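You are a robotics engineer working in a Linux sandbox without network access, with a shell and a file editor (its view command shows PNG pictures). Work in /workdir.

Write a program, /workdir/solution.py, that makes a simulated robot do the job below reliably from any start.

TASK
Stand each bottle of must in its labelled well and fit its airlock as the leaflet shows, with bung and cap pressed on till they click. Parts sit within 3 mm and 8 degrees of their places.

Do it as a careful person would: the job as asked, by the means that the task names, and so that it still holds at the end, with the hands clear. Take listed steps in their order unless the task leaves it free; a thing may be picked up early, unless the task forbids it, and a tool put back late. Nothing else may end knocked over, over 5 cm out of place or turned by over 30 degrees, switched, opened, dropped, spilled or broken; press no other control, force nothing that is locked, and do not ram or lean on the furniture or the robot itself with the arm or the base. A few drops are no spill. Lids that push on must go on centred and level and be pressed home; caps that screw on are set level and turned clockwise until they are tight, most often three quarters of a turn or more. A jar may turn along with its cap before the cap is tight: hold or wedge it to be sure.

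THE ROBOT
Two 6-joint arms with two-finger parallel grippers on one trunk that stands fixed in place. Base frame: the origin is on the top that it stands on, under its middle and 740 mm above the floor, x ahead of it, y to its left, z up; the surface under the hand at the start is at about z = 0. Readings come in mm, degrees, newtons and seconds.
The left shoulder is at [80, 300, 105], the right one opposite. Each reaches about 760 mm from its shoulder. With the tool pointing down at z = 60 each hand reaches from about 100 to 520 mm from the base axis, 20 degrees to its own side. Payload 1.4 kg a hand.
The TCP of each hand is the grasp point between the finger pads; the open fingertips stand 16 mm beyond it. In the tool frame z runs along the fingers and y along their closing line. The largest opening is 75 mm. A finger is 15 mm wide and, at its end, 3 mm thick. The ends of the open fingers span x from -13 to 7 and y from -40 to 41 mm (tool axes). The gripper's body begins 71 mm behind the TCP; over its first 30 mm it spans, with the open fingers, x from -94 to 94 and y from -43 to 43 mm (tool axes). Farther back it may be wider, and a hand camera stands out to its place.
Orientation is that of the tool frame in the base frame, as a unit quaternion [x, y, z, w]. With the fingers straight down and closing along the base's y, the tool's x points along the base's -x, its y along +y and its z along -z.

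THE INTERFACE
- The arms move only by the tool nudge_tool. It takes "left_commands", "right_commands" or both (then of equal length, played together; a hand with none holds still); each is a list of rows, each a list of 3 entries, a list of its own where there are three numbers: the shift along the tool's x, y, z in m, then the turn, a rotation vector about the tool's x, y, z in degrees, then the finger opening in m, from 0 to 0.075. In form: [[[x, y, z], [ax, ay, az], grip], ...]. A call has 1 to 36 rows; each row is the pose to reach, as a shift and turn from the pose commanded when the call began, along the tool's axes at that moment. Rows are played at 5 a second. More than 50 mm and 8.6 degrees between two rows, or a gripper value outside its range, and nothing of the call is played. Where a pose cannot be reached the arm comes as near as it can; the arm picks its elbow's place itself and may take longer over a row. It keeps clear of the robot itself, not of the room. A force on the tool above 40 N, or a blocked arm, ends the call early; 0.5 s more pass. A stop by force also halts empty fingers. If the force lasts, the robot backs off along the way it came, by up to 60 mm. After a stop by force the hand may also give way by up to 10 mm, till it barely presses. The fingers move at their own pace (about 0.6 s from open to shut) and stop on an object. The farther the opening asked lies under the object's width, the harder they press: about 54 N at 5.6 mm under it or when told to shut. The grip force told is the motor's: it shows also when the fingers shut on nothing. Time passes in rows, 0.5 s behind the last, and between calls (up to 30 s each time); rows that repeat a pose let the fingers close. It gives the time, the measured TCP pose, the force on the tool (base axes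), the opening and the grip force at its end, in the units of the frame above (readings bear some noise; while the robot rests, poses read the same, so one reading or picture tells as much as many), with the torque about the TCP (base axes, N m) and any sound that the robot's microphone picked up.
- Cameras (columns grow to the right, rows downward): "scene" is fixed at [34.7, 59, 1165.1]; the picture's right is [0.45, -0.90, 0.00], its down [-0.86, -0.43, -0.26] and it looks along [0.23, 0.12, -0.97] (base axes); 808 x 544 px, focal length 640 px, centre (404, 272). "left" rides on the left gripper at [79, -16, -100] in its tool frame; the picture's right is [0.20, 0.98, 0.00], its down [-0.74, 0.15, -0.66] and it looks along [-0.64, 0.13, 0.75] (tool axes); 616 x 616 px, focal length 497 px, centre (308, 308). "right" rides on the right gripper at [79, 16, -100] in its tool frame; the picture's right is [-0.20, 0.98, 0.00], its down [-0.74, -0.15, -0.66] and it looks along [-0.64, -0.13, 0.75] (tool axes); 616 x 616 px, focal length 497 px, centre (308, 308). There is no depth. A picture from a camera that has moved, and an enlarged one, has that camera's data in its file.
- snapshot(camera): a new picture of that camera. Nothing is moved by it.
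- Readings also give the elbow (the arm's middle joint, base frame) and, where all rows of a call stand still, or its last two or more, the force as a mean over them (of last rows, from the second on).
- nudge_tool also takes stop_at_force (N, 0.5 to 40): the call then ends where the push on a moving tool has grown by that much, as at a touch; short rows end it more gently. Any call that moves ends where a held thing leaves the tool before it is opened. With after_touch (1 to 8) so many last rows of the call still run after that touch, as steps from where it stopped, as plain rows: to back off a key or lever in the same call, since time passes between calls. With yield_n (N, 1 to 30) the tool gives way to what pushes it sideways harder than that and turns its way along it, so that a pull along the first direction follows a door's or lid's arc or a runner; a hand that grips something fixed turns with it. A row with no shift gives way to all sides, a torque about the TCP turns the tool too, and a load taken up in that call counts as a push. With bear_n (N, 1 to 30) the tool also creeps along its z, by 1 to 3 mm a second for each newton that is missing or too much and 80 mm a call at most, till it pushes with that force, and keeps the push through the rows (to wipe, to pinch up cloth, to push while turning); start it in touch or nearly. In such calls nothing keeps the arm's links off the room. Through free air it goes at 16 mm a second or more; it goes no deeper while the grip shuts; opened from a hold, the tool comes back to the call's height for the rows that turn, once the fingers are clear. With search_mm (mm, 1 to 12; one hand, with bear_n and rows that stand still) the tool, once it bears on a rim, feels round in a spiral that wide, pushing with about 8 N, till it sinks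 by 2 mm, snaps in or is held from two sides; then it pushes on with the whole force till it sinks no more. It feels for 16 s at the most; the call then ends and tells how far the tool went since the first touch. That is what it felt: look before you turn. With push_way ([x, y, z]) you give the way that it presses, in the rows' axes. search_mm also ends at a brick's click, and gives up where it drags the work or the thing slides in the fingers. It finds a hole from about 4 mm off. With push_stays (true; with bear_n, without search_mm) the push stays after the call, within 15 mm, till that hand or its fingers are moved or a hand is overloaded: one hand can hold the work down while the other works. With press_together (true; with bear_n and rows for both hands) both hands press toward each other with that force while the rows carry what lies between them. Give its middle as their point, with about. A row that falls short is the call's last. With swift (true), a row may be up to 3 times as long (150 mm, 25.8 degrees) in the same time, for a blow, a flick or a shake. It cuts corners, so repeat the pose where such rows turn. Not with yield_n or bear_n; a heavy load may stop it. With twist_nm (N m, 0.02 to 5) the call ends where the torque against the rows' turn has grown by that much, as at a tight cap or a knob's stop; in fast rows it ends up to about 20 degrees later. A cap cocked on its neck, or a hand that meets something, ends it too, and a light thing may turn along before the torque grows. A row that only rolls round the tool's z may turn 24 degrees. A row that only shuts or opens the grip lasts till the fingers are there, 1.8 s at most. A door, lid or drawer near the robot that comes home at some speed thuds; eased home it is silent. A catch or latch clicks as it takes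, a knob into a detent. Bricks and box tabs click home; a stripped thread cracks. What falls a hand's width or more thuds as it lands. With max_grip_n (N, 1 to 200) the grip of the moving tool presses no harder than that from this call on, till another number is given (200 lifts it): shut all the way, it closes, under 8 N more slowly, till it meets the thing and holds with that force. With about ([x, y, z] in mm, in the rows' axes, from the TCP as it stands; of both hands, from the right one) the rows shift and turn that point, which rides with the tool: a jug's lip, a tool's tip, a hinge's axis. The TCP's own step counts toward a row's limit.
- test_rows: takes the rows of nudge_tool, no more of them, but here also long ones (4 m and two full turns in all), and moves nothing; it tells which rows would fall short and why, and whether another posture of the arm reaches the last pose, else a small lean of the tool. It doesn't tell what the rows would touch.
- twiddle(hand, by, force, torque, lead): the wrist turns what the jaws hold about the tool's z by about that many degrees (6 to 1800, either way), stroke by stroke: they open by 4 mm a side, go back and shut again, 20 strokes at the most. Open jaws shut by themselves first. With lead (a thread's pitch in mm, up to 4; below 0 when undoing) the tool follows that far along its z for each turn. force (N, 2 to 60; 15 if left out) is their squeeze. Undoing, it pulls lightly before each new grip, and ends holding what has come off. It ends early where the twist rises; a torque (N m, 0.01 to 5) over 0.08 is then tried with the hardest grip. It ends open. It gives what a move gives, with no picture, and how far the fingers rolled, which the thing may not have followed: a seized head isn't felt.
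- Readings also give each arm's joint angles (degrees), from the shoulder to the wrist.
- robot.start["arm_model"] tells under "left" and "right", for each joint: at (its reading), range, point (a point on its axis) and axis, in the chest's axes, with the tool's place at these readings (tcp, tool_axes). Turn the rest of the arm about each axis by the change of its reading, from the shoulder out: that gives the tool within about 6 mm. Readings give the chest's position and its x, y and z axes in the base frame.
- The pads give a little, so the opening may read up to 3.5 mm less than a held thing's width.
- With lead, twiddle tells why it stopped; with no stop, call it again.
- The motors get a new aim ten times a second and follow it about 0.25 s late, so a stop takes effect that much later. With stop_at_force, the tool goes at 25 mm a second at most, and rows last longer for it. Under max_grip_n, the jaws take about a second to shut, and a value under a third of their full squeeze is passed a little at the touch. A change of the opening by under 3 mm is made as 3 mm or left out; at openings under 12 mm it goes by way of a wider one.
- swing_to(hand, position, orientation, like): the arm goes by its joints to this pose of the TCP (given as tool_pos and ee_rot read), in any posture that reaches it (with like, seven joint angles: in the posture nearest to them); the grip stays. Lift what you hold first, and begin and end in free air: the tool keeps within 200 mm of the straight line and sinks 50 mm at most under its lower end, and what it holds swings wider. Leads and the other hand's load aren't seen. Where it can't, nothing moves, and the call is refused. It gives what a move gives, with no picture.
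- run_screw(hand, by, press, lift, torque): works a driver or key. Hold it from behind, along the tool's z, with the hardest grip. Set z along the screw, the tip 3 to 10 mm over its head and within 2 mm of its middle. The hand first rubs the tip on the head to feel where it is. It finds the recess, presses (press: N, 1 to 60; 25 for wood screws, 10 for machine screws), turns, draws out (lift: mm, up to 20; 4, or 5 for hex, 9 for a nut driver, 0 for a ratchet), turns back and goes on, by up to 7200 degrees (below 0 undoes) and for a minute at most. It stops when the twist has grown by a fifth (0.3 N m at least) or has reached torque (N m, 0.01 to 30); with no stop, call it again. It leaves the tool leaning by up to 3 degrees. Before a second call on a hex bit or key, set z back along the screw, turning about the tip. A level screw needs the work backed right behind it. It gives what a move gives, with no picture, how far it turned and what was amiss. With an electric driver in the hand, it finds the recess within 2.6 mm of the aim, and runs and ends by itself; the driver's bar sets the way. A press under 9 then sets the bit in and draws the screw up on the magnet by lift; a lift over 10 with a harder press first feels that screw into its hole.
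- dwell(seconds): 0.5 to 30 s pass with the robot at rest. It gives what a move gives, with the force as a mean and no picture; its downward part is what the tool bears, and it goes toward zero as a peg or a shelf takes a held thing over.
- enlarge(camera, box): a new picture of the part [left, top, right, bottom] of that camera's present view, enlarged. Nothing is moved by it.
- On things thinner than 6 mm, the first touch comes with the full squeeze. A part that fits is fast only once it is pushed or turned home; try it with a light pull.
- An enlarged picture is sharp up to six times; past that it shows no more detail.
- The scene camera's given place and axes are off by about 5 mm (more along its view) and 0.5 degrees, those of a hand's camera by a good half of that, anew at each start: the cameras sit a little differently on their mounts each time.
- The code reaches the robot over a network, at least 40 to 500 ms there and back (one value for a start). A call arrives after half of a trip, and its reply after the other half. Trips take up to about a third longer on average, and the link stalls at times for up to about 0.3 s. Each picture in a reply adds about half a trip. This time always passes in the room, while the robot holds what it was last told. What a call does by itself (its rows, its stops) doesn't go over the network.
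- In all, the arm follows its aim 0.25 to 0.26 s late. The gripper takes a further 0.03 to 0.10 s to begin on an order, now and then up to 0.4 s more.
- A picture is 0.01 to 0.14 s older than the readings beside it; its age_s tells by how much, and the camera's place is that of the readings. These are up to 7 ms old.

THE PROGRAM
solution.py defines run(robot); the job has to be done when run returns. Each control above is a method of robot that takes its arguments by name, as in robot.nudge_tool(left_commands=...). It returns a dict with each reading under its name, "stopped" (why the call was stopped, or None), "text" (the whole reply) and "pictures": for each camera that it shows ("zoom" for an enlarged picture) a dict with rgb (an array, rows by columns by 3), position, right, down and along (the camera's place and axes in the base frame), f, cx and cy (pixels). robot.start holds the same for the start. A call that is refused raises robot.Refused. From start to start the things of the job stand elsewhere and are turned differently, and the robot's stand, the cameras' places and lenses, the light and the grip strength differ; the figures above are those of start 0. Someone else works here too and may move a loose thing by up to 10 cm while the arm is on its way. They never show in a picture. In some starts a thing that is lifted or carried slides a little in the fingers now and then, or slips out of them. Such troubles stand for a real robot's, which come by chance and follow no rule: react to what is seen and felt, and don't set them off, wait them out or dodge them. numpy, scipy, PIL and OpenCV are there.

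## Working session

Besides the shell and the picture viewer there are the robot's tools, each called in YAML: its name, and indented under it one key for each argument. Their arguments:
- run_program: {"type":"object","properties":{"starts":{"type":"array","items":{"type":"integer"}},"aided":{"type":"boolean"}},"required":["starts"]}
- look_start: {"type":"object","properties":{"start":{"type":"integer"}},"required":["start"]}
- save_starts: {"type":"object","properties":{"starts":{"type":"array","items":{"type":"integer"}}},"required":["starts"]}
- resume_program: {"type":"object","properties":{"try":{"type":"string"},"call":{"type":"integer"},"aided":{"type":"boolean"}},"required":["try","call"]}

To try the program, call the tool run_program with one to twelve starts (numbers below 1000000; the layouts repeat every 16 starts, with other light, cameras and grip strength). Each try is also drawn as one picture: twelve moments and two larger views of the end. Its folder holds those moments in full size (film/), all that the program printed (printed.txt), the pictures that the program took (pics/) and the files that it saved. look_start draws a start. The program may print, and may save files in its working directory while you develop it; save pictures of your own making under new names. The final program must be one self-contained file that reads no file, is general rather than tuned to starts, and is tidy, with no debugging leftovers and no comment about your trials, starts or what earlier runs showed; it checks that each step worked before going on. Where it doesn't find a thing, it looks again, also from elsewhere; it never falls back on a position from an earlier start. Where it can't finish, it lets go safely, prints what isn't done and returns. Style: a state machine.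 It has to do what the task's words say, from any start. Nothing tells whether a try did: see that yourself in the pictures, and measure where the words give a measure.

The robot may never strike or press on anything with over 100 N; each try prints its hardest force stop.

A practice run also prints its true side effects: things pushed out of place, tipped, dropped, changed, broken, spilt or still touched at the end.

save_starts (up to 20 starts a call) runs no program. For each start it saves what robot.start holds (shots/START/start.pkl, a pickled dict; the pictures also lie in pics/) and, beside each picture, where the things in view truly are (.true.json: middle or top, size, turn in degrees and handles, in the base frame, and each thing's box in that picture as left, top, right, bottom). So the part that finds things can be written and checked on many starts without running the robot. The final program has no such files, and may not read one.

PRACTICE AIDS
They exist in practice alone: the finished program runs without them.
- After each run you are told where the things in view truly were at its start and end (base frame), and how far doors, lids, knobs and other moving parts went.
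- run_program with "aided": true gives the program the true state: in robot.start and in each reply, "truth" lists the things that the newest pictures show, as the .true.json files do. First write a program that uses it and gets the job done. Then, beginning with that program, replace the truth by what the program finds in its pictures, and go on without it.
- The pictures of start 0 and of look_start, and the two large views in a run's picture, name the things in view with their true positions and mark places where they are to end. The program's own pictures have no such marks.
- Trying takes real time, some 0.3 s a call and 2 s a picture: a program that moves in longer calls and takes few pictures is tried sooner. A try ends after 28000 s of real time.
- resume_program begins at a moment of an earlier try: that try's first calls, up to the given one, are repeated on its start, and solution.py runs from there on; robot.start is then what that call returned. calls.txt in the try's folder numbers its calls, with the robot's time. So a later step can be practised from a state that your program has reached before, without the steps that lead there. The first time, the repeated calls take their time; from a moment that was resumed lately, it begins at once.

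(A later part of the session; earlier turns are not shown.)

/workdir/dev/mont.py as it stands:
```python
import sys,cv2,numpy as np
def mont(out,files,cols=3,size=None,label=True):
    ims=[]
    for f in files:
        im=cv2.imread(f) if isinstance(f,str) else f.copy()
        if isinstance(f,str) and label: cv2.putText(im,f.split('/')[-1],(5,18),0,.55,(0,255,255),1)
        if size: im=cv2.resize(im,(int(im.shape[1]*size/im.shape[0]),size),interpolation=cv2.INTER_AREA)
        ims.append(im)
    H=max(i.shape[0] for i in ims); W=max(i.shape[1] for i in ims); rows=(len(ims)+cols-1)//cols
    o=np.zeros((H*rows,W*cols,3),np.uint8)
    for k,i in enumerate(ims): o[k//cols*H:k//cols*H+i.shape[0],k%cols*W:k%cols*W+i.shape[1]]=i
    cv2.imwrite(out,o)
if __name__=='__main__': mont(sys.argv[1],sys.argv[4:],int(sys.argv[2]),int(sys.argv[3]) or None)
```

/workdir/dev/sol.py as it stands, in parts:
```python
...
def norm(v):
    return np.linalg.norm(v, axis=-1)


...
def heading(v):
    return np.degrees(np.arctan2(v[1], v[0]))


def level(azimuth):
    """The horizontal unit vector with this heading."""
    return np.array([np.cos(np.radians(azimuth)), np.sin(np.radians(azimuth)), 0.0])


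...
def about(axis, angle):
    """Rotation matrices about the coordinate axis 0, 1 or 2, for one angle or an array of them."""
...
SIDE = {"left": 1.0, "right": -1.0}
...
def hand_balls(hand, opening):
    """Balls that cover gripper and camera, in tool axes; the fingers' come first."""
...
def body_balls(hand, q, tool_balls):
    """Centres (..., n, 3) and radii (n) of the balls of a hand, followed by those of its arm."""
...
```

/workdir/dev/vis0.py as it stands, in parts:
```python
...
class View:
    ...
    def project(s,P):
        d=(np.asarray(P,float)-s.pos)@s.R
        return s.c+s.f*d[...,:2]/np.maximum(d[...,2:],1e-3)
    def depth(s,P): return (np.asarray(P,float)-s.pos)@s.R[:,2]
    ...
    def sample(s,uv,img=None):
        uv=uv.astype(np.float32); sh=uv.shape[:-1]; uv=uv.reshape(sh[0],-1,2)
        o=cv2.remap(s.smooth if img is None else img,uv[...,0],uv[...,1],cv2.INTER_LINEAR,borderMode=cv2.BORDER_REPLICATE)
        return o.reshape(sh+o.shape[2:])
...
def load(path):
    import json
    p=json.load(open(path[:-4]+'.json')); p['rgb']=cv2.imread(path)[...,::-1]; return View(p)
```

run_program:
  starts: [30,31]
  aided: true

```text
start 30: the program ran to its end; ended at 37 s after 27 calls; force stops 0; side effects: none; picture: runs/011_start30/film.png
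truly, at the start (base frame, mm): bottle holder middle [310.0, -200.0, 19.0], turned -90.0 degrees; plum must bottle middle [154.0, -209.0, 71.0], turned 58.0 degrees; airlock cup middle [580.0, -492.0, 32.0], turned -35.0 degrees; airlock bell middle [300.0, -671.0, 17.0], turned -154.0 degrees; grape must bottle middle [133.0, 93.0, 71.0], turned 130.0 degrees; airlock cup middle [467.0, -184.0, 32.0], turned -5.0 degrees; airlock bell middle [352.0, -523.0, 17.0], turned -125.0 degrees; quince must bottle middle [436.0, -1.0, 71.0], turned -64.0 degrees; airlock cup middle [472.0, -662.0, 32.0], turned 128.0 degrees; airlock bell middle [433.0, -315.0, 17.0], turned 56.0 degrees; rubber bung middle [122.0, 1.0, 14.0], turned 84.0 degrees; airlock cap middle [404.0, -95.0, 12.0], turned -175.0 degrees; rubber bung middle [580.0, 106.0, 14.0], turned -27.0 degrees; airlock cap middle [291.0, -509.0, 12.0], turned 54.0 degrees; rubber bung middle [206.0, -25.0, 14.0], turned -85.0 degrees; airlock cap middle [333.0, -420.0, 12.0], turned 64.0 degrees
truly, at the end (base frame, mm): bottle holder middle [310.0, -200.0, 19.0], turned -90.0 degrees; plum must bottle middle [154.0, -209.0, 71.0], turned 58.0 degrees; airlock cup middle [580.0, -492.0, 32.0], turned -35.0 degrees; grape must bottle middle [133.0, 93.0, 71.0], turned 130.0 degrees; airlock cup middle [467.0, -184.0, 32.0], turned -5.0 degrees; airlock bell middle [352.0, -523.0, 17.0], turned -125.0 degrees; quince must bottle middle [436.0, -1.0, 71.0], turned -64.0 degrees; airlock cup middle [472.0, -662.0, 32.0], turned 128.0 degrees; airlock bell middle [433.0, -315.0, 17.0], turned 56.0 degrees; rubber bung middle [122.0, 1.0, 14.0], turned 84.0 degrees; airlock cap middle [404.0, -95.0, 12.0], turned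 -175.0 degrees; rubber bung middle [580.0, 106.0, 14.0], turned -27.0 degrees; airlock cap middle [291.0, -509.0, 12.0], turned 54.0 degrees; rubber bung middle [206.0, -25.0, 14.0], turned -85.0 degrees; airlock cap middle [333.0, -420.0, 12.0], turned 64.0 degrees

start 31: the program ran to its end; ended at 31 s after 27 calls; force stops 0; side effects: none; picture: runs/011_start31/film.png
truly, at the start (base frame, mm): bottle holder middle [216.0, 226.0, 19.0], turned -88.0 degrees; airlock cup middle [443.0, 157.0, 17.0], turned -26.0 degrees; airlock bell middle [400.0, 291.0, 17.0], turned -79.0 degrees; grape must bottle middle [427.0, 806.0, 71.0], turned 49.0 degrees; airlock cup middle [413.0, 53.0, 40.0], turned 142.0 degrees; airlock bell middle [143.0, 21.0, 17.0], turned 22.0 degrees; quince must bottle middle [434.0, 673.0, 71.0], turned 69.0 degrees; airlock cup middle [228.0, -146.0, 32.0], turned 157.0 degrees; airlock bell middle [308.0, -21.0, 17.0], turned 96.0 degrees; rubber bung middle [279.0, 781.0, 14.0], turned -99.0 degrees; airlock cap middle [214.0, -7.0, 12.0], turned -36.0 degrees; rubber bung middle [217.0, 745.0, 14.0], turned 35.0 degrees; airlock cap middle [629.0, 56.0, 12.0], turned 133.0 degrees; rubber bung middle [129.0, 483.0, 14.0], turned 172.0 degrees; airlock cap middle [348.0, 186.0, 12.0], turned -120.0 degrees; airlock holder middle [421.0, 10.0, 15.0], turned -98.0 degrees
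truly, at the end (base frame, mm): bottle holder middle [216.0, 226.0, 19.0], turned -88.0 degrees; airlock cup middle [443.0, 157.0, 17.0], turned -26.0 degrees; airlock bell middle [400.0, 291.0, 17.0], turned -79.0 degrees; grape must bottle middle [427.0, 806.0, 71.0], turned 49.0 degrees; airlock cup middle [413.0, 53.0, 40.0], turned 142.0 degrees; airlock bell middle [143.0, 21.0, 17.0], turned 22.0 degrees; quince must bottle middle [434.0, 673.0, 71.0], turned 69.0 degrees; airlock cup middle [228.0, -146.0, 32.0], turned 157.0 degrees; airlock bell middle [308.0, -21.0, 17.0], turned 96.0 degrees; rubber bung middle [279.0, 781.0, 14.0], turned -99.0 degrees; airlock cap middle [214.0, -7.0, 12.0], turned -36.0 degrees; rubber bung middle [217.0, 745.0, 14.0], turned 35.0 degrees; airlock cap middle [629.0, 56.0, 12.0], turned 133.0 degrees; airlock cap middle [348.0, 186.0, 12.0], turned -120.0 degrees
```

```bash
cd /workdir; python3 dev/mont.py v/a.png 4 330 $(for s in 17 18 20 21 22 23 24 25 26 27 28 29 30 31; do ls runs/01[01]_start$s/pics/*zoom.png | tail -1; done); ls runs/010_start17/pics | tail -8; python3 - <<'E'
import pickle
st,log=pickle.load(open('/workdir/runs/010_start23/log.pkl','rb'))
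print(st.keys()); 
for t in st['truth'][:7]: print(t)
print(len(st['truth']))
for n,c,k,r in log[-8:]: print(n,c,len(r.get('truth',[])))
E
```

```text
026_zoom.json
026_zoom.png
027_zoom.json
027_zoom.png
032_scene.json
032_scene.png
033_zoom.json
033_zoom.png
dict_keys(['stopped', 'text', 'time_s', 'left_tool_pos', 'left_ee_rot', 'left_contact_force', 'left_moment', 'left_opening', 'left_grasp_force', 'left_joint angles', 'left_elbow', 'right_tool_pos', 'right_ee_rot', 'right_contact_force', 'right_moment', 'right_opening', 'right_grasp_force', 'right_joint angles', 'right_elbow', 'chest position', 'chest axes', 'truth', 'pictures', 'arm_model'])
{'name': 'bottle holder', 'centre': [374.0, 202.0, 19.0], 'size': [288.0, 96.0, 38.0], 'yaw': -8.0, 'tilt': 0, 'foot_top_z': [0.0, 38.0]}
{'name': 'plum must bottle', 'centre': [230.0, 425.0, 71.0], 'size': [60.0, 60.0, 142.0], 'yaw': 131.0, 'tilt': 0, 'foot_top_z': [0.0, 142.0]}
{'name': 'airlock cup', 'centre': [582.0, -117.0, 32.0], 'size': [34.0, 34.0, 64.0], 'yaw': 20.0, 'tilt': 0, 'foot_top_z': [0.0, 64.0]}
{'name': 'airlock bell', 'centre': [571.0, 197.0, 17.0], 'size': [19.0, 19.0, 33.0], 'yaw': 90.0, 'tilt': 0, 'foot_top_z': [0.0, 33.0]}
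{'name': 'grape must bottle', 'centre': [137.0, 636.0, 71.0], 'size': [60.0, 60.0, 142.0], 'yaw': 23.0, 'tilt': 0, 'foot_top_z': [0.0, 142.0]}
{'name': 'airlock cup', 'centre': [354.0, -31.0, 17.0], 'size': [34.0, 34.0, 64.0], 'yaw': 80.0, 'tilt': 90, 'foot_top_z': [-7.0, 41.0]}
{'name': 'airlock bell', 'centre': [265.0, -29.0, 17.0], 'size': [19.0, 19.0, 33.0], 'yaw': 154.0, 'tilt': 0, 'foot_top_z': [0.0, 33.0]}
16
20 enlarge 15
21 enlarge 15
22 enlarge 15
23 enlarge 15
24 nudge_tool 16
25 nudge_tool 16
26 snapshot 16
27 enlarge 16
```

View /workdir/v/a.png

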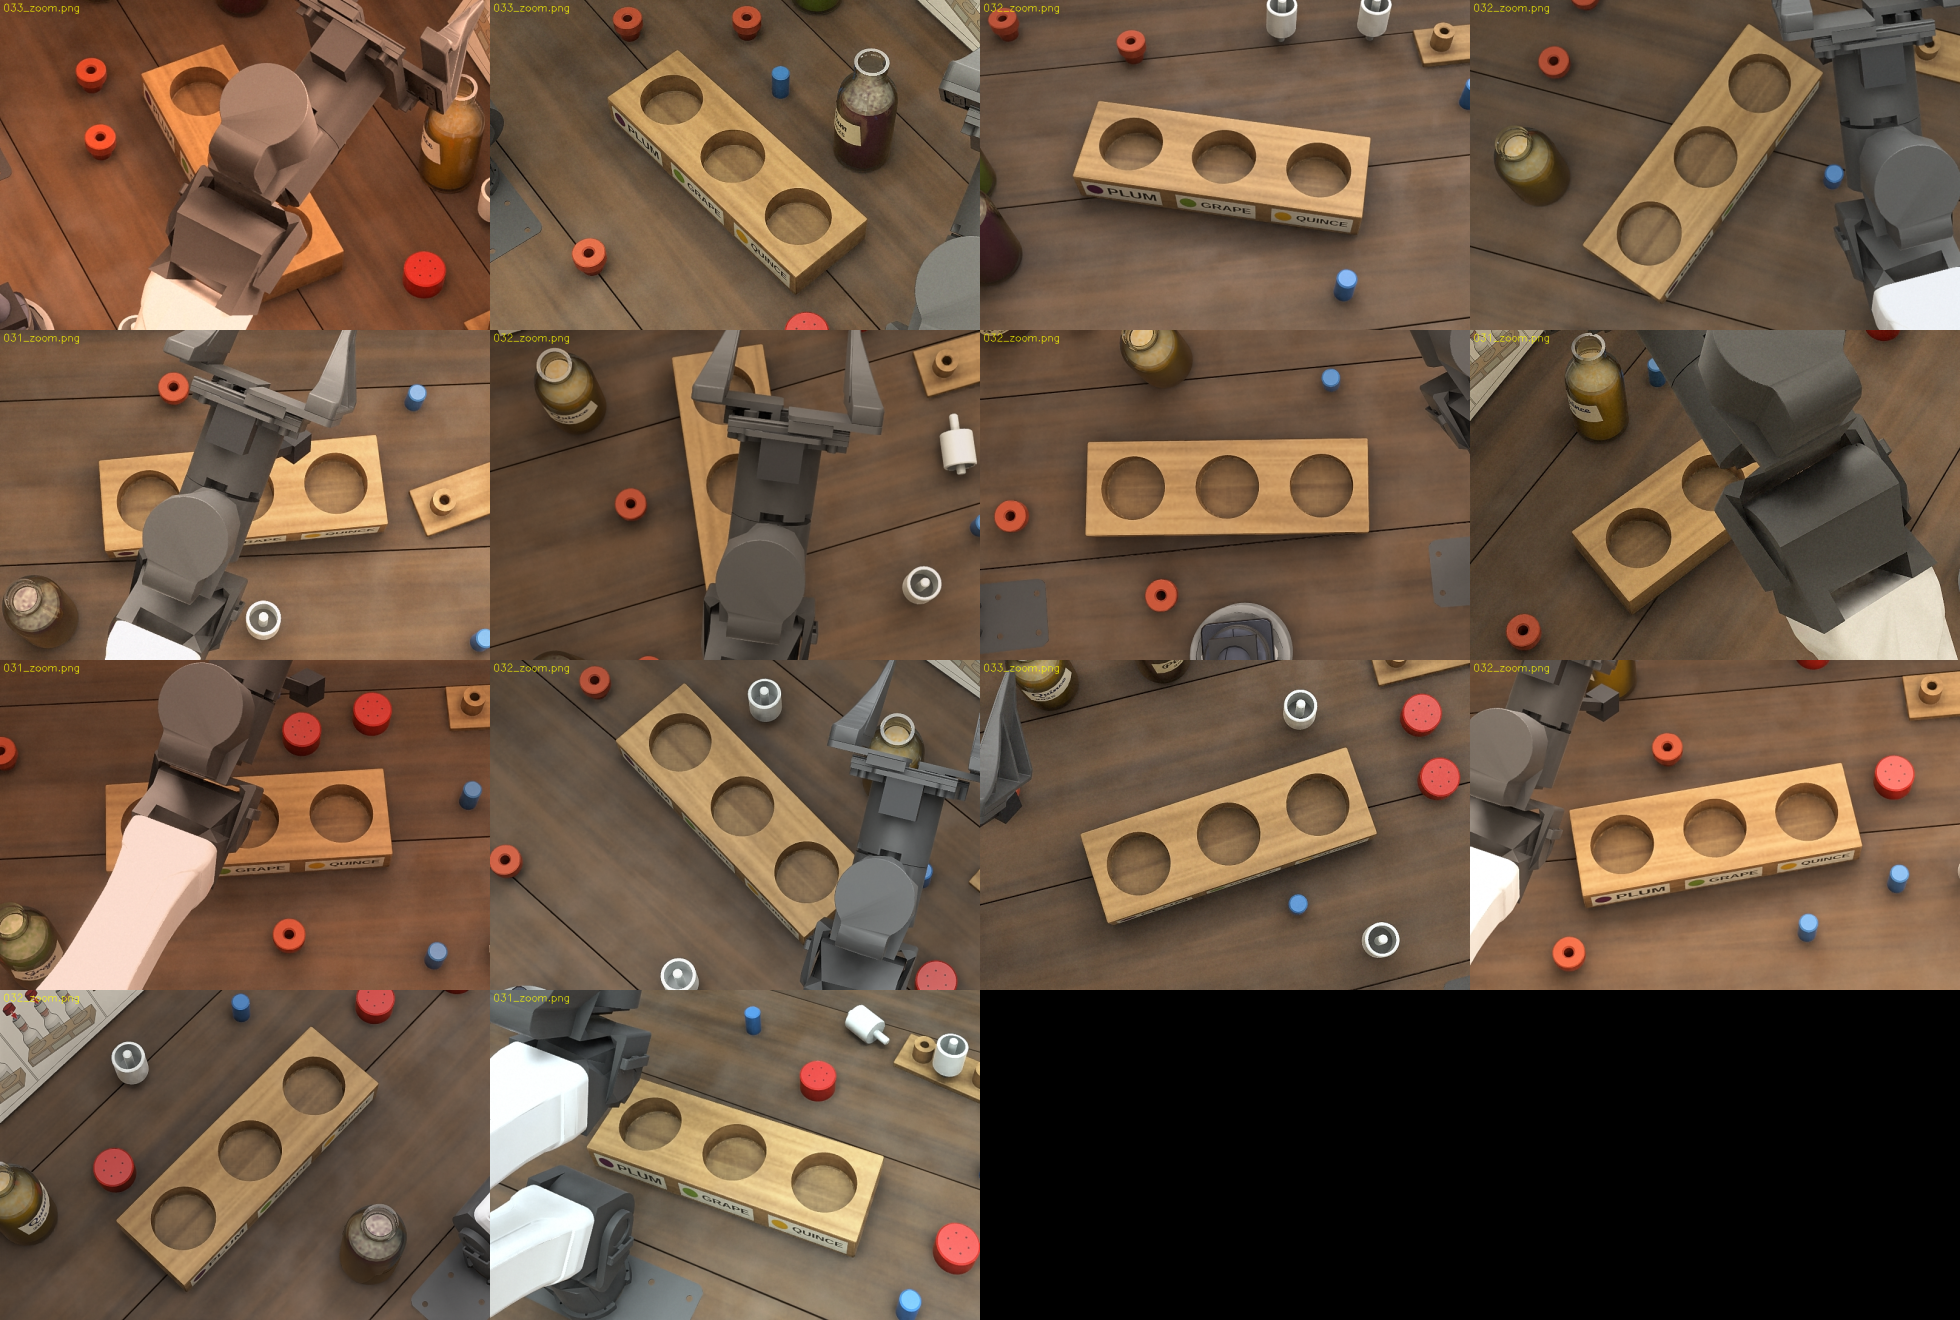

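```bash
cd /workdir; python3 dev/mont.py v/a.png 3 560 $(ls runs/010_start20/pics/*_left.png | tail -3) $(ls runs/010_start25/pics/*_right.png | tail -3)
```

```text
(no output)
```

View /workdir/v/a.png

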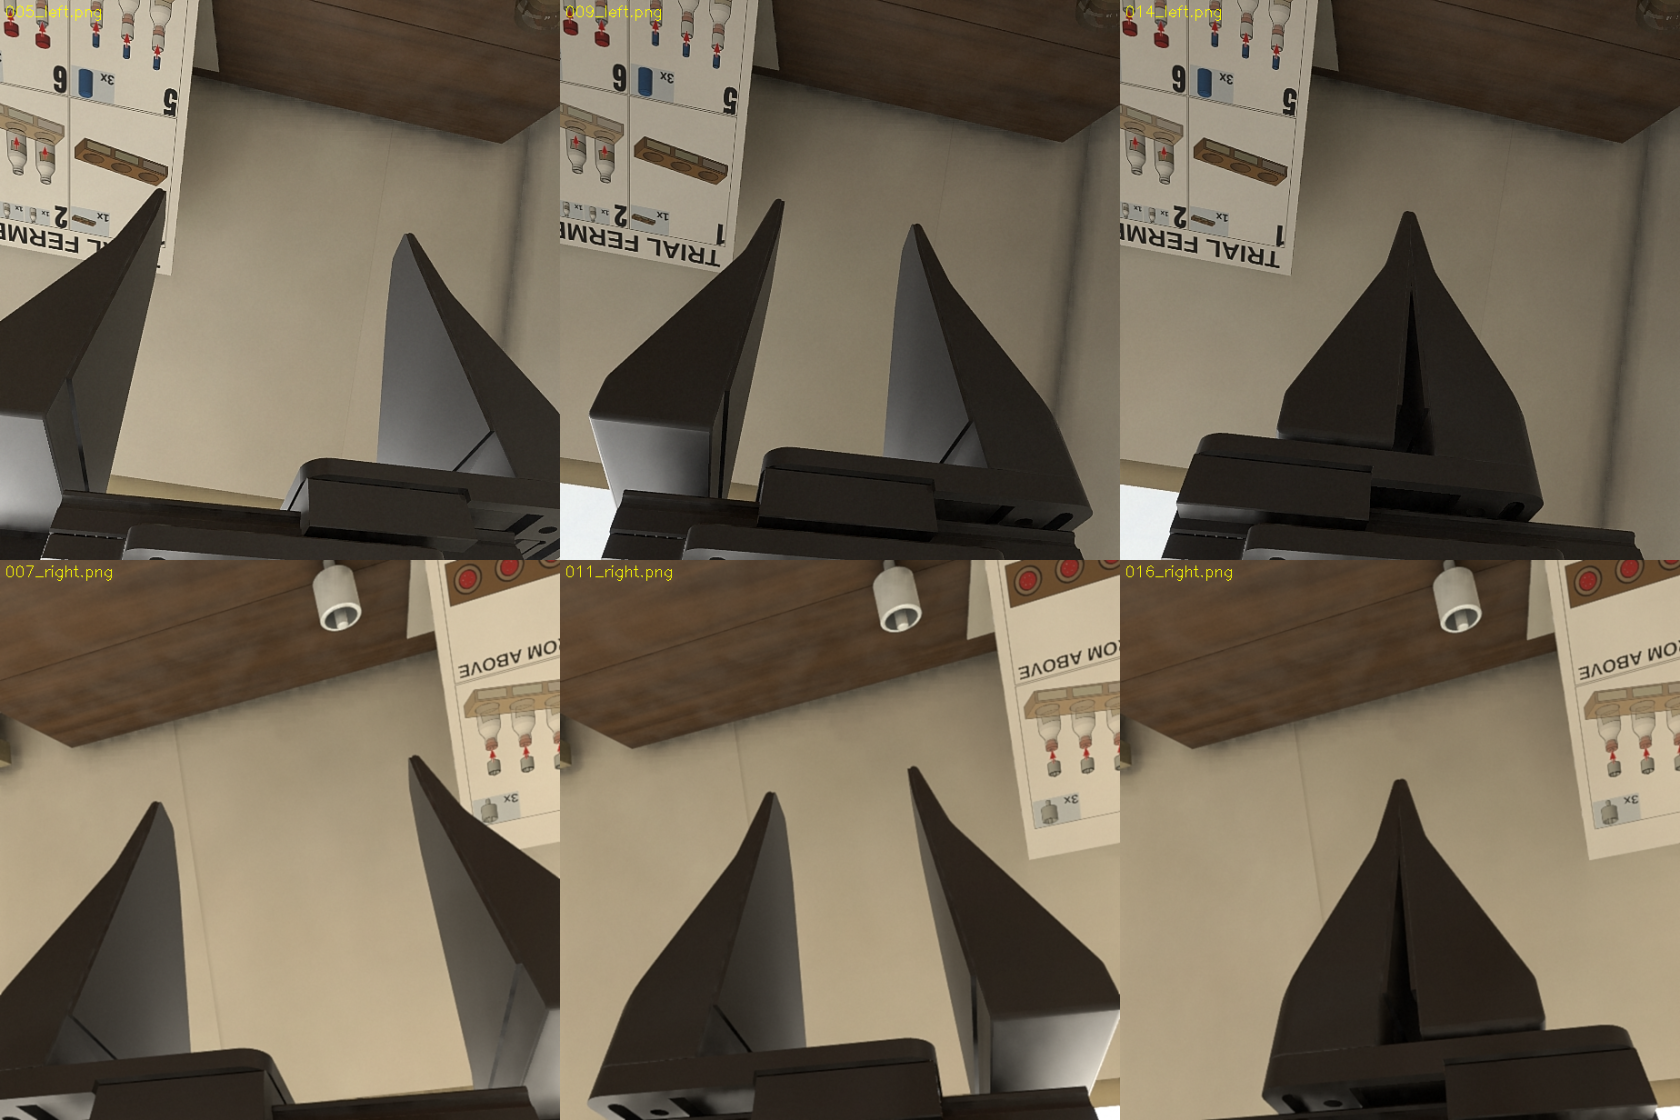

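```bash
cd /workdir; cat > dev/data.py <<'E'
import pickle,glob,json,numpy as np,cv2
def load_log(d):
    st,log=pickle.load(open(d+'/log.pkl','rb'))
    for n,c,k,r in log:
        for p in r.get('pictures',{}).values():
            if p['rgb'] is not None and p['rgb'].ndim<3: p['rgb']=cv2.imdecode(p['rgb'],1)
    return st,log
def survey_dirs(): return sorted(glob.glob('/workdir/runs/009_*')+glob.glob('/workdir/runs/01[01]_*'),key=lambda d:int(d.split('start')[1]))
def layouts():
    try: return json.load(open('/workdir/dev/layouts.json'))
    except Exception: pass
    out={}
    def add(s,ts):
        L=out.setdefault(str(s%16),[])
        for t in ts:
            if not any(u['name']==t['name'] and np.linalg.norm(np.array(u['centre'])-t['centre'])<12 for u in L): L.append({k:t[k] for k in('name','centre','size','yaw','tilt') if k in t})
    for d in survey_dirs():
        st,log=pickle.load(open(d+'/log.pkl','rb')); s=int(d.split('start')[1]); add(s,st['truth'])
        for n,c,k,r in log: add(s,r.get('truth',[]))
    for f in glob.glob('/workdir/shots/*/pics/*.true.json'):
        j=json.load(open(f)); add(int(f.split('/')[3]),j if isinstance(j,list) else j.get('things',[]))
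    json.dump(out,open('/workdir/dev/layouts.json','w')); return out
if __name__=='__main__':
    for s,L in layouts().items(): print(s,len(L),[(t['name'],t['centre'],t['size'],t['yaw'],t['tilt']) for t in L if not any(w in t['name'] for w in('bottle','bung','cap','cup','bell'))])
E
python3 dev/data.py
```

```text
0 17 [('airlock holder', [451.0, -237.0, 15.0], [202.0, 52.0, 30.0], -92.0, 0)]
1 17 [('airlock holder', [440.0, -270.0, 15.0], [202.0, 52.0, 30.0], -90.0, 0)]
2 17 [('airlock holder', [510.0, -128.0, 15.0], [202.0, 52.0, 30.0], -79.0, 0)]
3 18 [('airlock holder', [440.0, -520.0, 15.0], [202.0, 52.0, 30.0], -90.0, 0), ('leaflet', [676.0, -124.0, 133.0], [420.0, 193.0, 265.0], -100.0, 0)]
4 18 [('airlock holder', [440.0, -370.0, 15.0], [202.0, 52.0, 30.0], -90.0, 0), ('leaflet', [712.0, -3.0, 133.0], [420.0, 193.0, 265.0], -88.0, 0)]
5 18 [('airlock holder', [440.0, -320.0, 15.0], [202.0, 52.0, 30.0], -90.0, 0), ('leaflet', [610.0, -105.0, 133.0], [420.0, 193.0, 265.0], -87.0, 0)]
6 17 [('leaflet', [653.0, 267.0, 133.0], [420.0, 193.0, 265.0], -95.0, 0)]
7 18 [('airlock holder', [440.0, -120.0, 15.0], [202.0, 52.0, 30.0], -90.0, 0), ('leaflet', [708.0, 190.0, 133.0], [420.0, 193.0, 265.0], -89.0, 0)]
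8 17 [('leaflet', [672.0, -14.0, 133.0], [420.0, 193.0, 265.0], -82.0, 0)]
9 17 [('airlock holder', [440.0, -320.0, 15.0], [202.0, 52.0, 30.0], -90.0, 0)]
10 17 [('leaflet', [691.0, 108.0, 133.0], [420.0, 193.0, 265.0], -97.0, 0)]
11 18 [('airlock holder', [440.0, -320.0, 15.0], [202.0, 52.0, 30.0], -90.0, 0), ('leaflet', [677.0, -101.0, 133.0], [420.0, 193.0, 265.0], -87.0, 0)]
12 18 [('airlock holder', [440.0, -320.0, 15.0], [202.0, 52.0, 30.0], -90.0, 0), ('leaflet', [692.0, 65.0, 133.0], [420.0, 193.0, 265.0], -85.0, 0)]
13 18 [('airlock holder', [440.0, -270.0, 15.0], [202.0, 52.0, 30.0], -90.0, 0), ('leaflet', [671.0, -5.0, 133.0], [420.0, 193.0, 265.0], -90.0, 0)]
14 17 [('airlock holder', [440.0, -520.0, 15.0], [202.0, 52.0, 30.0], -90.0, 0)]
15 18 [('airlock holder', [421.0, 10.0, 15.0], [202.0, 52.0, 30.0], -98.0, 0), ('leaflet', [703.0, 400.0, 133.0], [420.0, 193.0, 265.0], -90.0, 0)]
```

```bash
cd /workdir; python3 dev/mont.py v/a.png 4 330 $(for s in 17 18 20 21 22 23 24 25 26 27 28 29 30 31; do ls runs/01[01]_start$s/pics/*scene.png | tail -2 | head -1; done)
```

```text
(no output)
```

View /workdir/v/a.png

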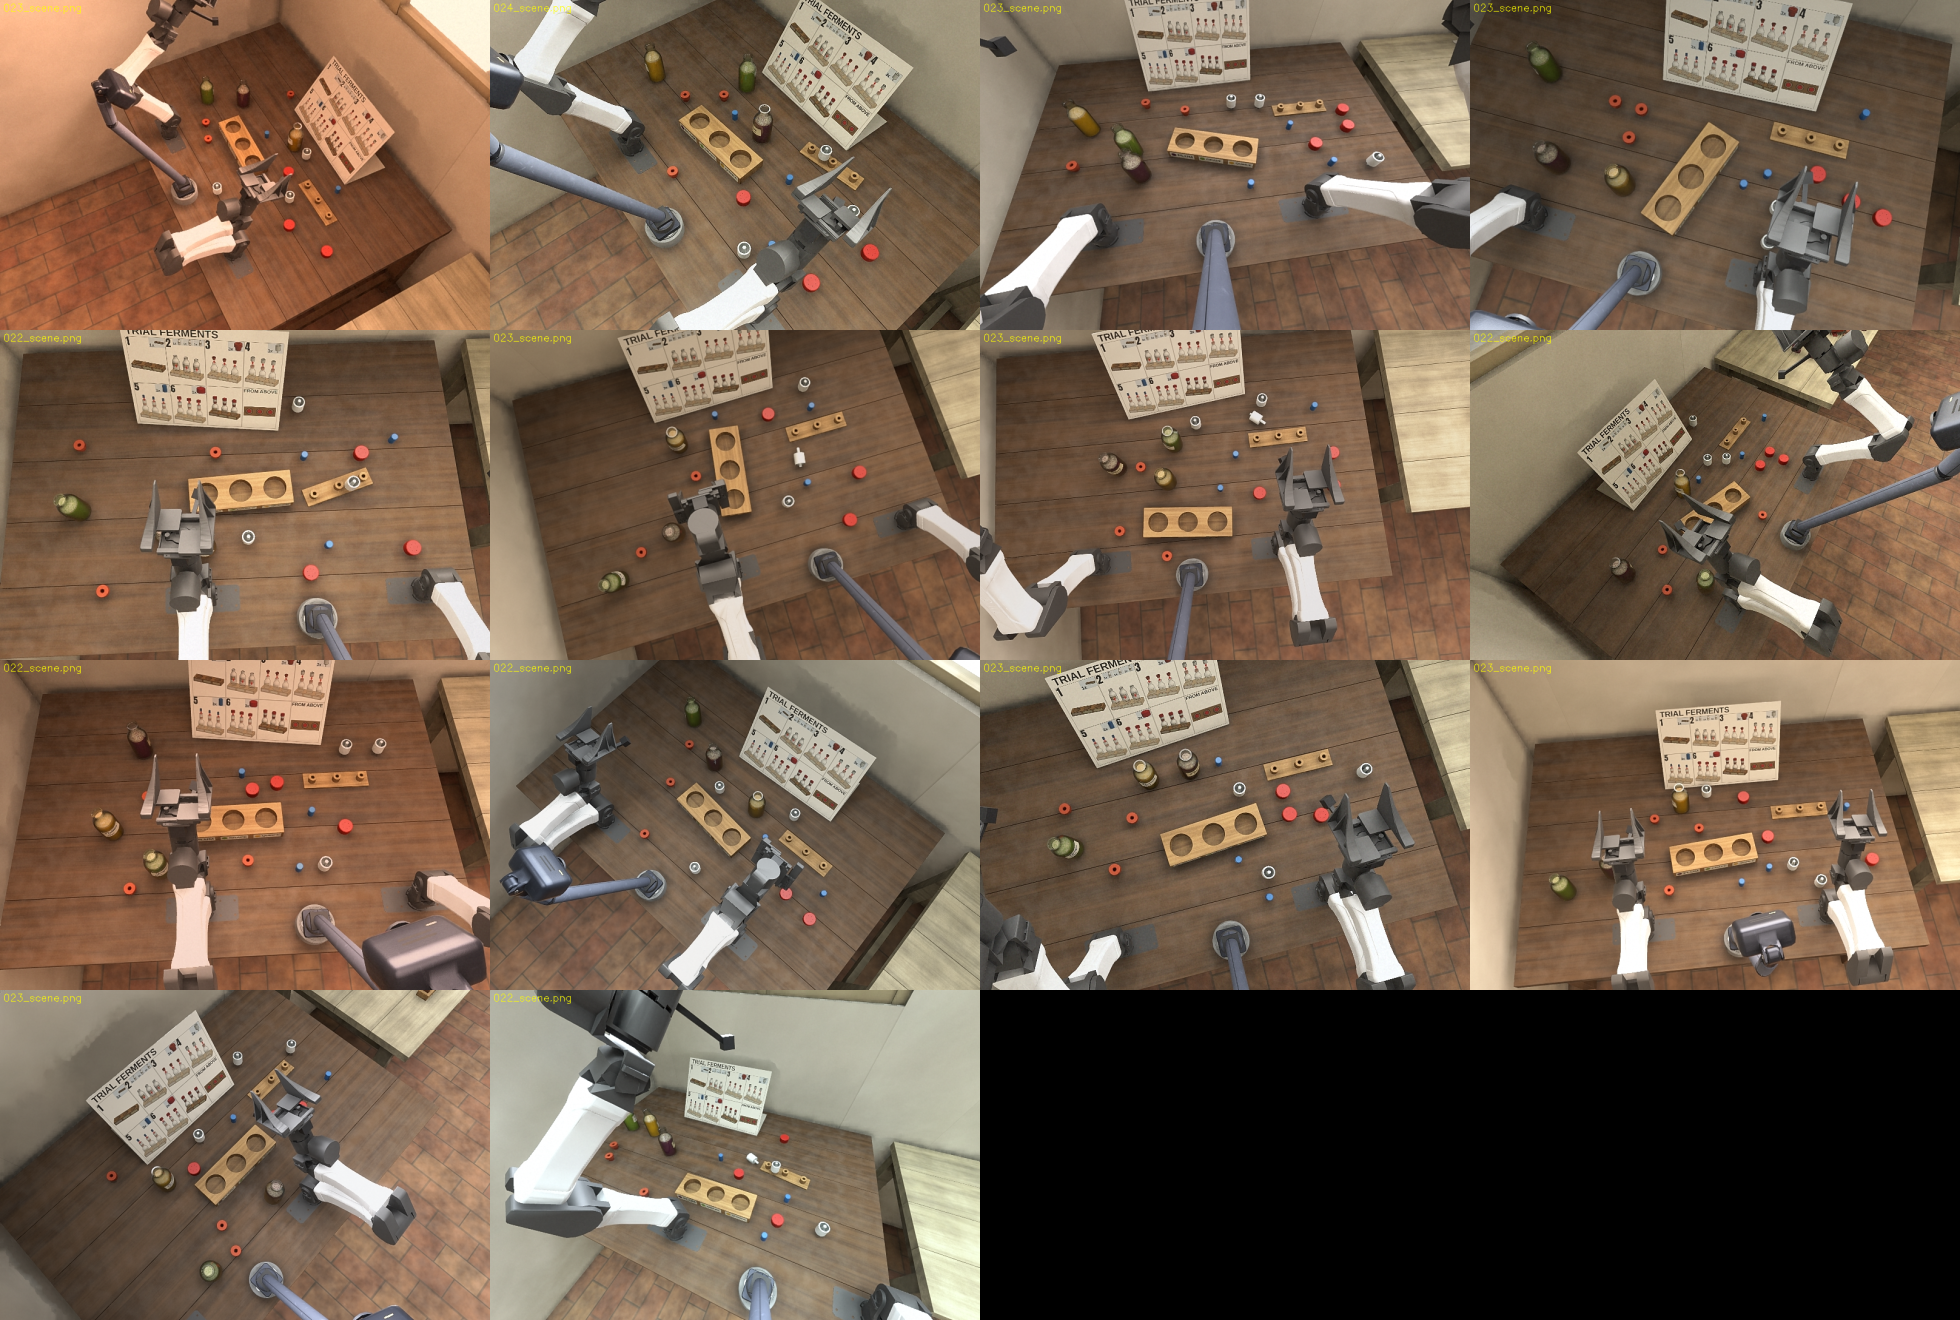

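```bash
cd /workdir; cat > dev/col1.py <<'E'
import sys; sys.path.insert(0,'dev')
from sol import *
import data, vis0
np.set_printoptions(precision=2,suppress=True,linewidth=170)
LAY=data.layouts()
def armmask(v,r):
    m=np.zeros((v.h,v.w),np.uint8)
    for h in SIDE:
        q=np.delete(r[h+'_joint angles'],2); C,R=body_balls(h,q,hand_balls(h,75))
        for c,rr in zip(C,R):
            d=v.depth(c)
            if d>60: cv2.circle(m,tuple(v.project(c).astype(int).tolist()),int((rr+12)*v.f/d*1.15),1,-1)
    return m
def tone(rgb,tab):
    l=np.log(rgb+10)-np.log(tab+10); return np.stack([l.mean(-1),l[...,0]-l[...,1],l[...,1]-l[...,2]],-1)
S={}
rng=np.random.default_rng(0)
for d in data.survey_dirs():
    st,log=data.load_log(d); s=int(d.split('start')[1]); L=LAY[str(s%16)]
    rd=[r for n,c,k,r in log if n<=18 and 'left_tool_pos' in r][-1]
    v0=vis0.View(log[18][3]['pictures']['scene']); m=armmask(v0,rd)
    G=np.array([[x,y,0] for x in range(100,580,10) for y in range(-400,400,10)],float); uv=v0.project(G); ok=(uv>0).all(1)&(uv<[v0.w-1,v0.h-1]).all(1); uv=uv[ok].astype(int); uv=uv[m[uv[:,1],uv[:,0]]==0]
    px=v0.smooth[uv[:,1],uv[:,0]]; tab=np.median(px,0)
    S.setdefault('table',[]).append(tone(px[::10],tab))
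    red=tone(v0.smooth,tab)[...,1]
    P=np.array([np.array(t['centre'])+[0,0,8] for t in L if 'cap' in t['name'] or 'bung' in t['name']]); uv=v0.project(P); rb=cv2.GaussianBlur(red,(0,0),5)
    best=max(((v0.sample((uv+[a,b])[None],rb).sum(),a,b) for a in range(-14,15) for b in range(-14,15))); sh=np.array(best[1:],float)
    print(s,tab,sh,end=' | ')
    for n,c,k,r in log[19:23]:
        v=vis0.View(r['pictures']['zoom']); m=armmask(v,rd); sh2=sh*v.f/v0.f
        def add(name,P):
            uv=v.project(P)+sh2
            if (uv<0).any() or (uv>[v.w-1,v.h-1]).any(): return
            i=uv.round().astype(int)
            if m[i[:,1],i[:,0]].any(): return
            S.setdefault(name,[]).append(tone(v.smooth[i[:,1],i[:,0]],tab))
        for t in L:
            c=np.array(t['centre'])*[1,1,0]; az=heading(v.pos-c); nm=t['name']
            ring=lambda r,z,a=180:c+np.array([level(az+p)*r+[0,0,z] for p in np.linspace(-a,a,9)])
            if 'cap' in nm: add('cap top',ring(11,24)); add('cap side',ring(20.6,12,40))
            if 'bung' in nm: add('bung top',ring(11,28))
            if 'bell' in nm: add('bell',ring(4,28))
            if 'cup' in nm and not t['tilt']: add('cup rim',ring(15.5,56)); add('cup side',ring(17,38,40))
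            if 'must' in nm: add(nm[:5]+' wall',np.vstack([ring(27,z,60) for z in(20,75)])); add(nm[:5]+' foam',ring(19,97,90))
            if nm=='bottle holder': add('wood',c+np.array([[x,y,38] for x in(-135,-45,45,135) for y in(-35,0,35)])@about(2,t['yaw']).T); add('well',c+np.array([[x,0,8] for x in(-90,0,90)])@about(2,t['yaw']).T)
            if nm=='airlock holder': add('rack',c+np.array([[x,y,8] for x in(-35,35) for y in(-15,0,15)])@about(2,t['yaw']).T)
            if nm=='leaflet': add('leaflet',c+np.array([[x,-40,77] for x in range(-180,181,20)])@about(2,t['yaw']).T)
print()
for k,a in S.items():
    a=np.vstack(a); p=np.percentile(a,[5,25,50,75,95],axis=0); print('%-11s'%k,len(a),'L',p[:,0],'R',p[:,1],'Y',p[:,2])
E
python3 dev/col1.py
```

```text
16 [116.39  78.7   54.97] [1. 4.] | 17 [117.73  70.56  45.25] [-3.  1.] | 18 [110.88  88.01  66.02] [-2.  1.] | 19 [116.05  93.38  75.14] [2. 7.] | 20 [111.49  89.56  72.58] [-3.  4.] | 21 [90.68 73.99 58.16] [-6. -4.] | 22 [139.65 106.27  79.42] [-3.  0.] | 23 [116.42  88.34  65.83] [ 0. -4.] | 24 [111.99  85.33  64.55] [ 2. -4.] | 25 [95.28 74.91 55.44] [-1.  0.] | 26 [134.64  89.53  63.72] [-1.  1.] | 27 [100.44  84.37  68.68] [ 2. -7.] | 28 [110.02  88.97  69.97] [1. 6.] | 29 [130.67  97.58  72.67] [-2.  6.] | 30 [90.61 73.99 60.39] [ 2. -1.] | 31 [128.32 111.86  91.15] [-1.  3.] | 
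table       5142 L [-0.32 -0.11 -0.    0.11  0.51] R [-0.09 -0.02 -0.    0.01  0.05] Y [-0.07 -0.02  0.    0.03  0.15]
bell        531 L [-0.48  0.07  0.43  0.55  0.62] R [-0.73 -0.65 -0.59 -0.54 -0.45] Y [-0.57 -0.53 -0.5  -0.47 -0.45]
bung top    477 L [-0.63 -0.03  0.15  0.3   0.46] R [0.35 0.48 0.52 0.55 0.64] Y [0.06 0.1  0.12 0.14 0.22]
cap top     342 L [-0.33  0.16  0.3   0.36  0.53] R [0.37 0.47 0.62 0.76 1.  ] Y [-0.17 -0.16 -0.14 -0.12 -0.03]
cap side    396 L [-1.05 -0.89 -0.72 -0.37 -0.13] R [-0.01  0.38  0.85  1.    1.12] Y [-0.04 -0.01  0.07  0.13  0.2 ]
rack        66 L [0.29 0.37 0.43 0.47 0.55] R [-0.    0.01  0.03  0.03  0.05] Y [0.13 0.15 0.16 0.17 0.2 ]
grape wall  270 L [-0.86 -0.74 -0.62 -0.49  0.12] R [-0.31 -0.25 -0.15 -0.05  0.04] Y [-0.02  0.21  0.43  0.63  0.77]
grape foam  135 L [-0.57  0.    0.2   0.38  0.49] R [-0.28 -0.22 -0.21 -0.19 -0.15] Y [0.08 0.1  0.13 0.18 0.66]
quinc wall  252 L [-0.91 -0.69 -0.57 -0.46 -0.12] R [-0.08  0.05  0.07  0.09  0.11] Y [-0.    0.26  0.47  0.8   1.13]
quinc foam  153 L [-0.25  0.12  0.29  0.41  0.51] R [-0.1  -0.09 -0.07 -0.05  0.06] Y [0.07 0.12 0.15 0.2  0.48]
cup side    432 L [-0.28  0.27  0.37  0.45  0.58] R [-0.18 -0.16 -0.15 -0.13 -0.05] Y [-0.15 -0.13 -0.11 -0.09 -0.04]
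cup rim     396 L [-0.13  0.34  0.62  0.81  0.95] R [-0.25 -0.21 -0.19 -0.15 -0.05] Y [-0.24 -0.2  -0.16 -0.13 -0.04]
plum  wall  252 L [-0.99 -0.83 -0.73 -0.62 -0.34] R [-0.02  0.08  0.14  0.23  0.33] Y [-0.29 -0.14 -0.    0.07  0.16]
plum  foam  126 L [-0.75  0.07  0.25  0.38  0.44] R [-0.13 -0.12 -0.1  -0.07  0.21] Y [-0.16 -0.07 -0.05 -0.04  0.02]
well        27 L [0.11 0.17 0.28 0.34 0.49] R [-0.    0.01  0.02  0.03  0.04] Y [0.09 0.1  0.11 0.13 0.14]
leaflet     114 L [-0.21  0.58  0.65  0.68  0.73] R [-0.16 -0.15 -0.14 -0.13  0.28] Y [-0.13 -0.12 -0.11 -0.09 -0.08]
wood        24 L [0.35 0.42 0.5  0.54 0.58] R [-0.01 -0.    0.01  0.02  0.03] Y [0.14 0.14 0.14 0.17 0.18]
```

```bash
cd /workdir; cat dev/dims.py dev/dims2.py dev/dims3.py | cut -c1-260; ls runs/004_start12/pics/*.png | wc -l; python3 dev/mont.py v/a.png 5 390 $(ls runs/004_start12/pics/*zoom.png | head -15)
```

```text
import sys; sys.path.insert(0,'/workdir/dev')
from vis0 import *
from scipy.optimize import least_squares
np.set_printoptions(precision=2,suppress=True,linewidth=150)
def cap(d): R,H,c,c2=d; return [(0,0),(R,0),(R,H-c),(R-c2,H),(0,H)]
def bung(d): R,H,c,r,h,c2,ri,ci=d; return [(0,0),(r-c2,0),(r,c2),(r,h),(R,h),(R,H-c),(R-c,H),(ri+ci,H),(ri,H-ci),(ri,H-20),(0,H-20)]
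def cup(d): R,H,c,r,h,ri,rt,ht,ct=d; return [(0,0),(r-.8,0),(r,.8),(r,h),(R,h),(R,H-c),(R-c,H),(ri,H),(ri,h+3),(rt,h+3),(rt,ht-ct),(rt-ct,ht),(0,ht)]
def calib(fn,d0,free,obs,out,reaches=(10,6,4,3,2,2,2)):
    d=np.array(d0,float); poses=[(np.array(c,float),R) for _,c,R in obs]
    for it,reach in enumerate(reaches):
        data=[]
        for (v,_,_),(c,R) in zip(obs,poses):
            sh=Lathe(fn(d)); A,P,T,N,outer=sh.points(R.T@(v.pos-c),.6)
            uv,n=normals(v,c+P@R.T,T@R.T,N@R.T); e,g=find_edges(v,uv,n,reach)
            ok=(g>1.5)&(uv>4).all(1)&(uv<[v.w-4,v.h-4]).all(1)
            data.append((A[ok],(uv+e[:,None]*n)[ok],n[ok],np.minimum(g[ok]/6,1)))
        def res(x):
            dd=d.copy(); dd[free]+=x[:len(free)]; sh=Lathe.__new__(Lathe); sh.p=np.array(fn(dd)); df=np.diff(sh.p,axis=0); sh.n=unit(np.c_[df[:,1],-df[:,0]]); o=[x[:len(free)]*(.3 if it>0 else 3)]
            for k,((v,_,_),(c,R),(A,E,n,w)) in enumerate(zip(obs,poses,data)):
                y=x[len(free)+5*k:][:5]; R2=R@rotm([y[3]/50,y[4]/50,0])
                o.append(((v.project(c+y[:3]+sh.at(A)[0]@R2.T)-E)*n).sum(1)*w)
            return np.concatenate(o)
        r=least_squares(res,np.zeros(len(free)+5*len(obs)),loss='cauchy',f_scale=reach/5); x=r.x
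        d[free]+=x[:len(free)]
        poses=[(c+x[len(free)+5*k:][:3],R@rotm([x[len(free)+5*k+3]/50,x[len(free)+5*k+4]/50,0])) for k,(c,R) in enumerate(poses)]
    print(fn.__name__,d,'med',np.median(abs(r.fun)))
    ims=[]
    for (v,c0,_),(c,R) in zip(obs,poses):
        print('  ',c,'axis',np.degrees(R[:,2])[:2])
        A,P,T,N,outer=Lathe(fn(d)).points(R.T@(v.pos-c),1.2); ims.append(draw(v,v.project(c+P@R.T),(0,255,0)))
    return d,poses,ims
def init(v,sh,top_uv,width,R=np.eye(3)):
    ray=v.ray(top_uv); dist=v.f*2*sh[0]/width/(ray@v.R[:,2])
    return (v,v.pos+ray*dist-R[:,2]*sh[1],R)
if __name__=='__main__':
    P='runs/004_start12/pics/'; k=616/500; ims=[]
    RR=(25,20,15,10,6,4,3,2,2,2)
    ims+=calib(cap,[20.5,24,1.8,1.8],[1,2,3],[init(load(P+'028_zoom.png'),(20.5,24),np.array([243,267])*k,262*k)],0,RR)[2]
    ims+=calib(cap,[9.5,33,1.5,1.5],[1,2,3],[init(load(P+'035_zoom.png'),(9.5,33),np.array([237,295])*616/540,132*616/540)],0,RR)[2]
    ims+=calib(cup,[17,56,1,5.5,16,14,5,64,1],[1,2,3,4,5,6,7,8],[init(load(P+'020_zoom.png'),(17,56),np.array([286,295])*k,160*k)],0,RR)[2]
    ims+=calib(bung,[16,28,1,12,14,1.5,5,1.5],[2,3,4,6,7],[init(load(P+'013_zoom.png'),(16,28),np.array([266,135])*k,208*k)],0,RR)[2]
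    from mont import mont; mont('v/a.png',ims,2)
from dims import *
P='runs/004_start12/pics/'; k=616/500; ims=[]
def two(fn,d,free,obs):
    import io,contextlib
    with contextlib.redirect_stdout(io.StringIO()): d,ps,_=calib(fn,d,[],obs,0,(25,20,15,10,6,4))
    obs=[(o[0],)+p for o,p in zip(obs,ps)]
    return calib(fn,d,free,obs,0,(4,3,3,2,2,2,2))
two(cap,[20.5,24,1.8,1.8],[1,2,3],[init(load(P+'028_zoom.png'),(20.5,24),np.array([243,267])*k,262*k)])
two(cap,[9.5,33.3,1.5,1.5],[1,2,3],[init(load(P+'035_zoom.png'),(9.5,33),np.array([237,295])*616/540,132*616/540)])
two(cup,[17,55.3,1,4.55,20.3,13.9,4.55,63.5,1.3],[1,2,3,4,5,6,7,8],[init(load(P+'020_zoom.png'),(17,56),np.array([286,295])*k,160*k)])
v=load(P+'012_left.png')
two(bung,[16,28,1,11,16,1.5,5,1.5],[2,3,4,5],[init(v,(16,28),np.array([280,58])*k,87*k),init(v,(16,28),np.array([143,172])*k,49*k)])
import cv2
from mont import mont
a=cv2.imread(P+'042_zoom.png'); b=cv2.imread(P+'049_zoom.png')
mont('v/b.png',[a[::-1,::-1],b[::-1,::-1]],2)
print(open(P+'042_zoom.json').read())
from dims import *
from mont import mont
P='runs/004_start12/pics/'
v=load(P+'042_zoom.png'); v2=load(P+'049_zoom.png')
def bot(d): R,H,z1,r2,z2,rn,zn,rl,zl=d; return [(0,0),(R-3,0),(R,3),(R,z1),(r2,z2),(rn,zn),(rn,zl-1),(rl,zl),(rl,H),(12,H),(12,H-1),(0,H-1)]
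F=lambda x,y:np.array([615-x,615-y],float)
# hand-picked outline points for a start
def unwarp(v,c,R,name):
    e=R.T@(v.pos-c); a0=np.arctan2(e[1],e[0]); rho=np.hypot(e[0],e[1])
    r,z=np.meshgrid(np.arange(-36,36,1/6),np.arange(148,-6,-1/6))
    ph=a0+np.sign(r)*np.arccos(abs(r)/rho)
    Pp=np.stack([abs(r)*np.cos(ph),abs(r)*np.sin(ph),z],-1)@R.T+c
    im=v.sample(v.project(Pp),v.rgb); im=np.clip((im/255)**.7*300,0,255).astype(np.uint8)[...,::-1].copy()
    for zz in range(0,150,10): cv2.line(im,(0,(148-zz)*6),(14,(148-zz)*6),(0,255,255)); cv2.putText(im,str(zz),(16,(148-zz)*6+4),0,.35,(0,255,255))
    for rr in range(-30,31,5): cv2.line(im,((rr+36)*6,0),((rr+36)*6,12),(0,255,255))
    return im
d=[30,142,88,26,99,14.5,120,16,132]
o1=init(v,(30,142),F(334,79),124*30/16); o2=init(v2,(30,142),F(917-616,252),226*30/16)
d,ps,ims=calib(bot,d,[],[o1,o2],0,(20,15,10,8,6,5,4))
d,ps,ims=calib(bot,d,[2,3,4,5,6,7,8],[(v,)+ps[0],(v2,)+ps[1]],0,(4,4,3,3,2,2,2))
mont('v/a.png',[unwarp(v,*ps[0],''),unwarp(v2,*ps[1],''),ims[0][::-1,::-1][:,130:480].copy()],3)
21
```

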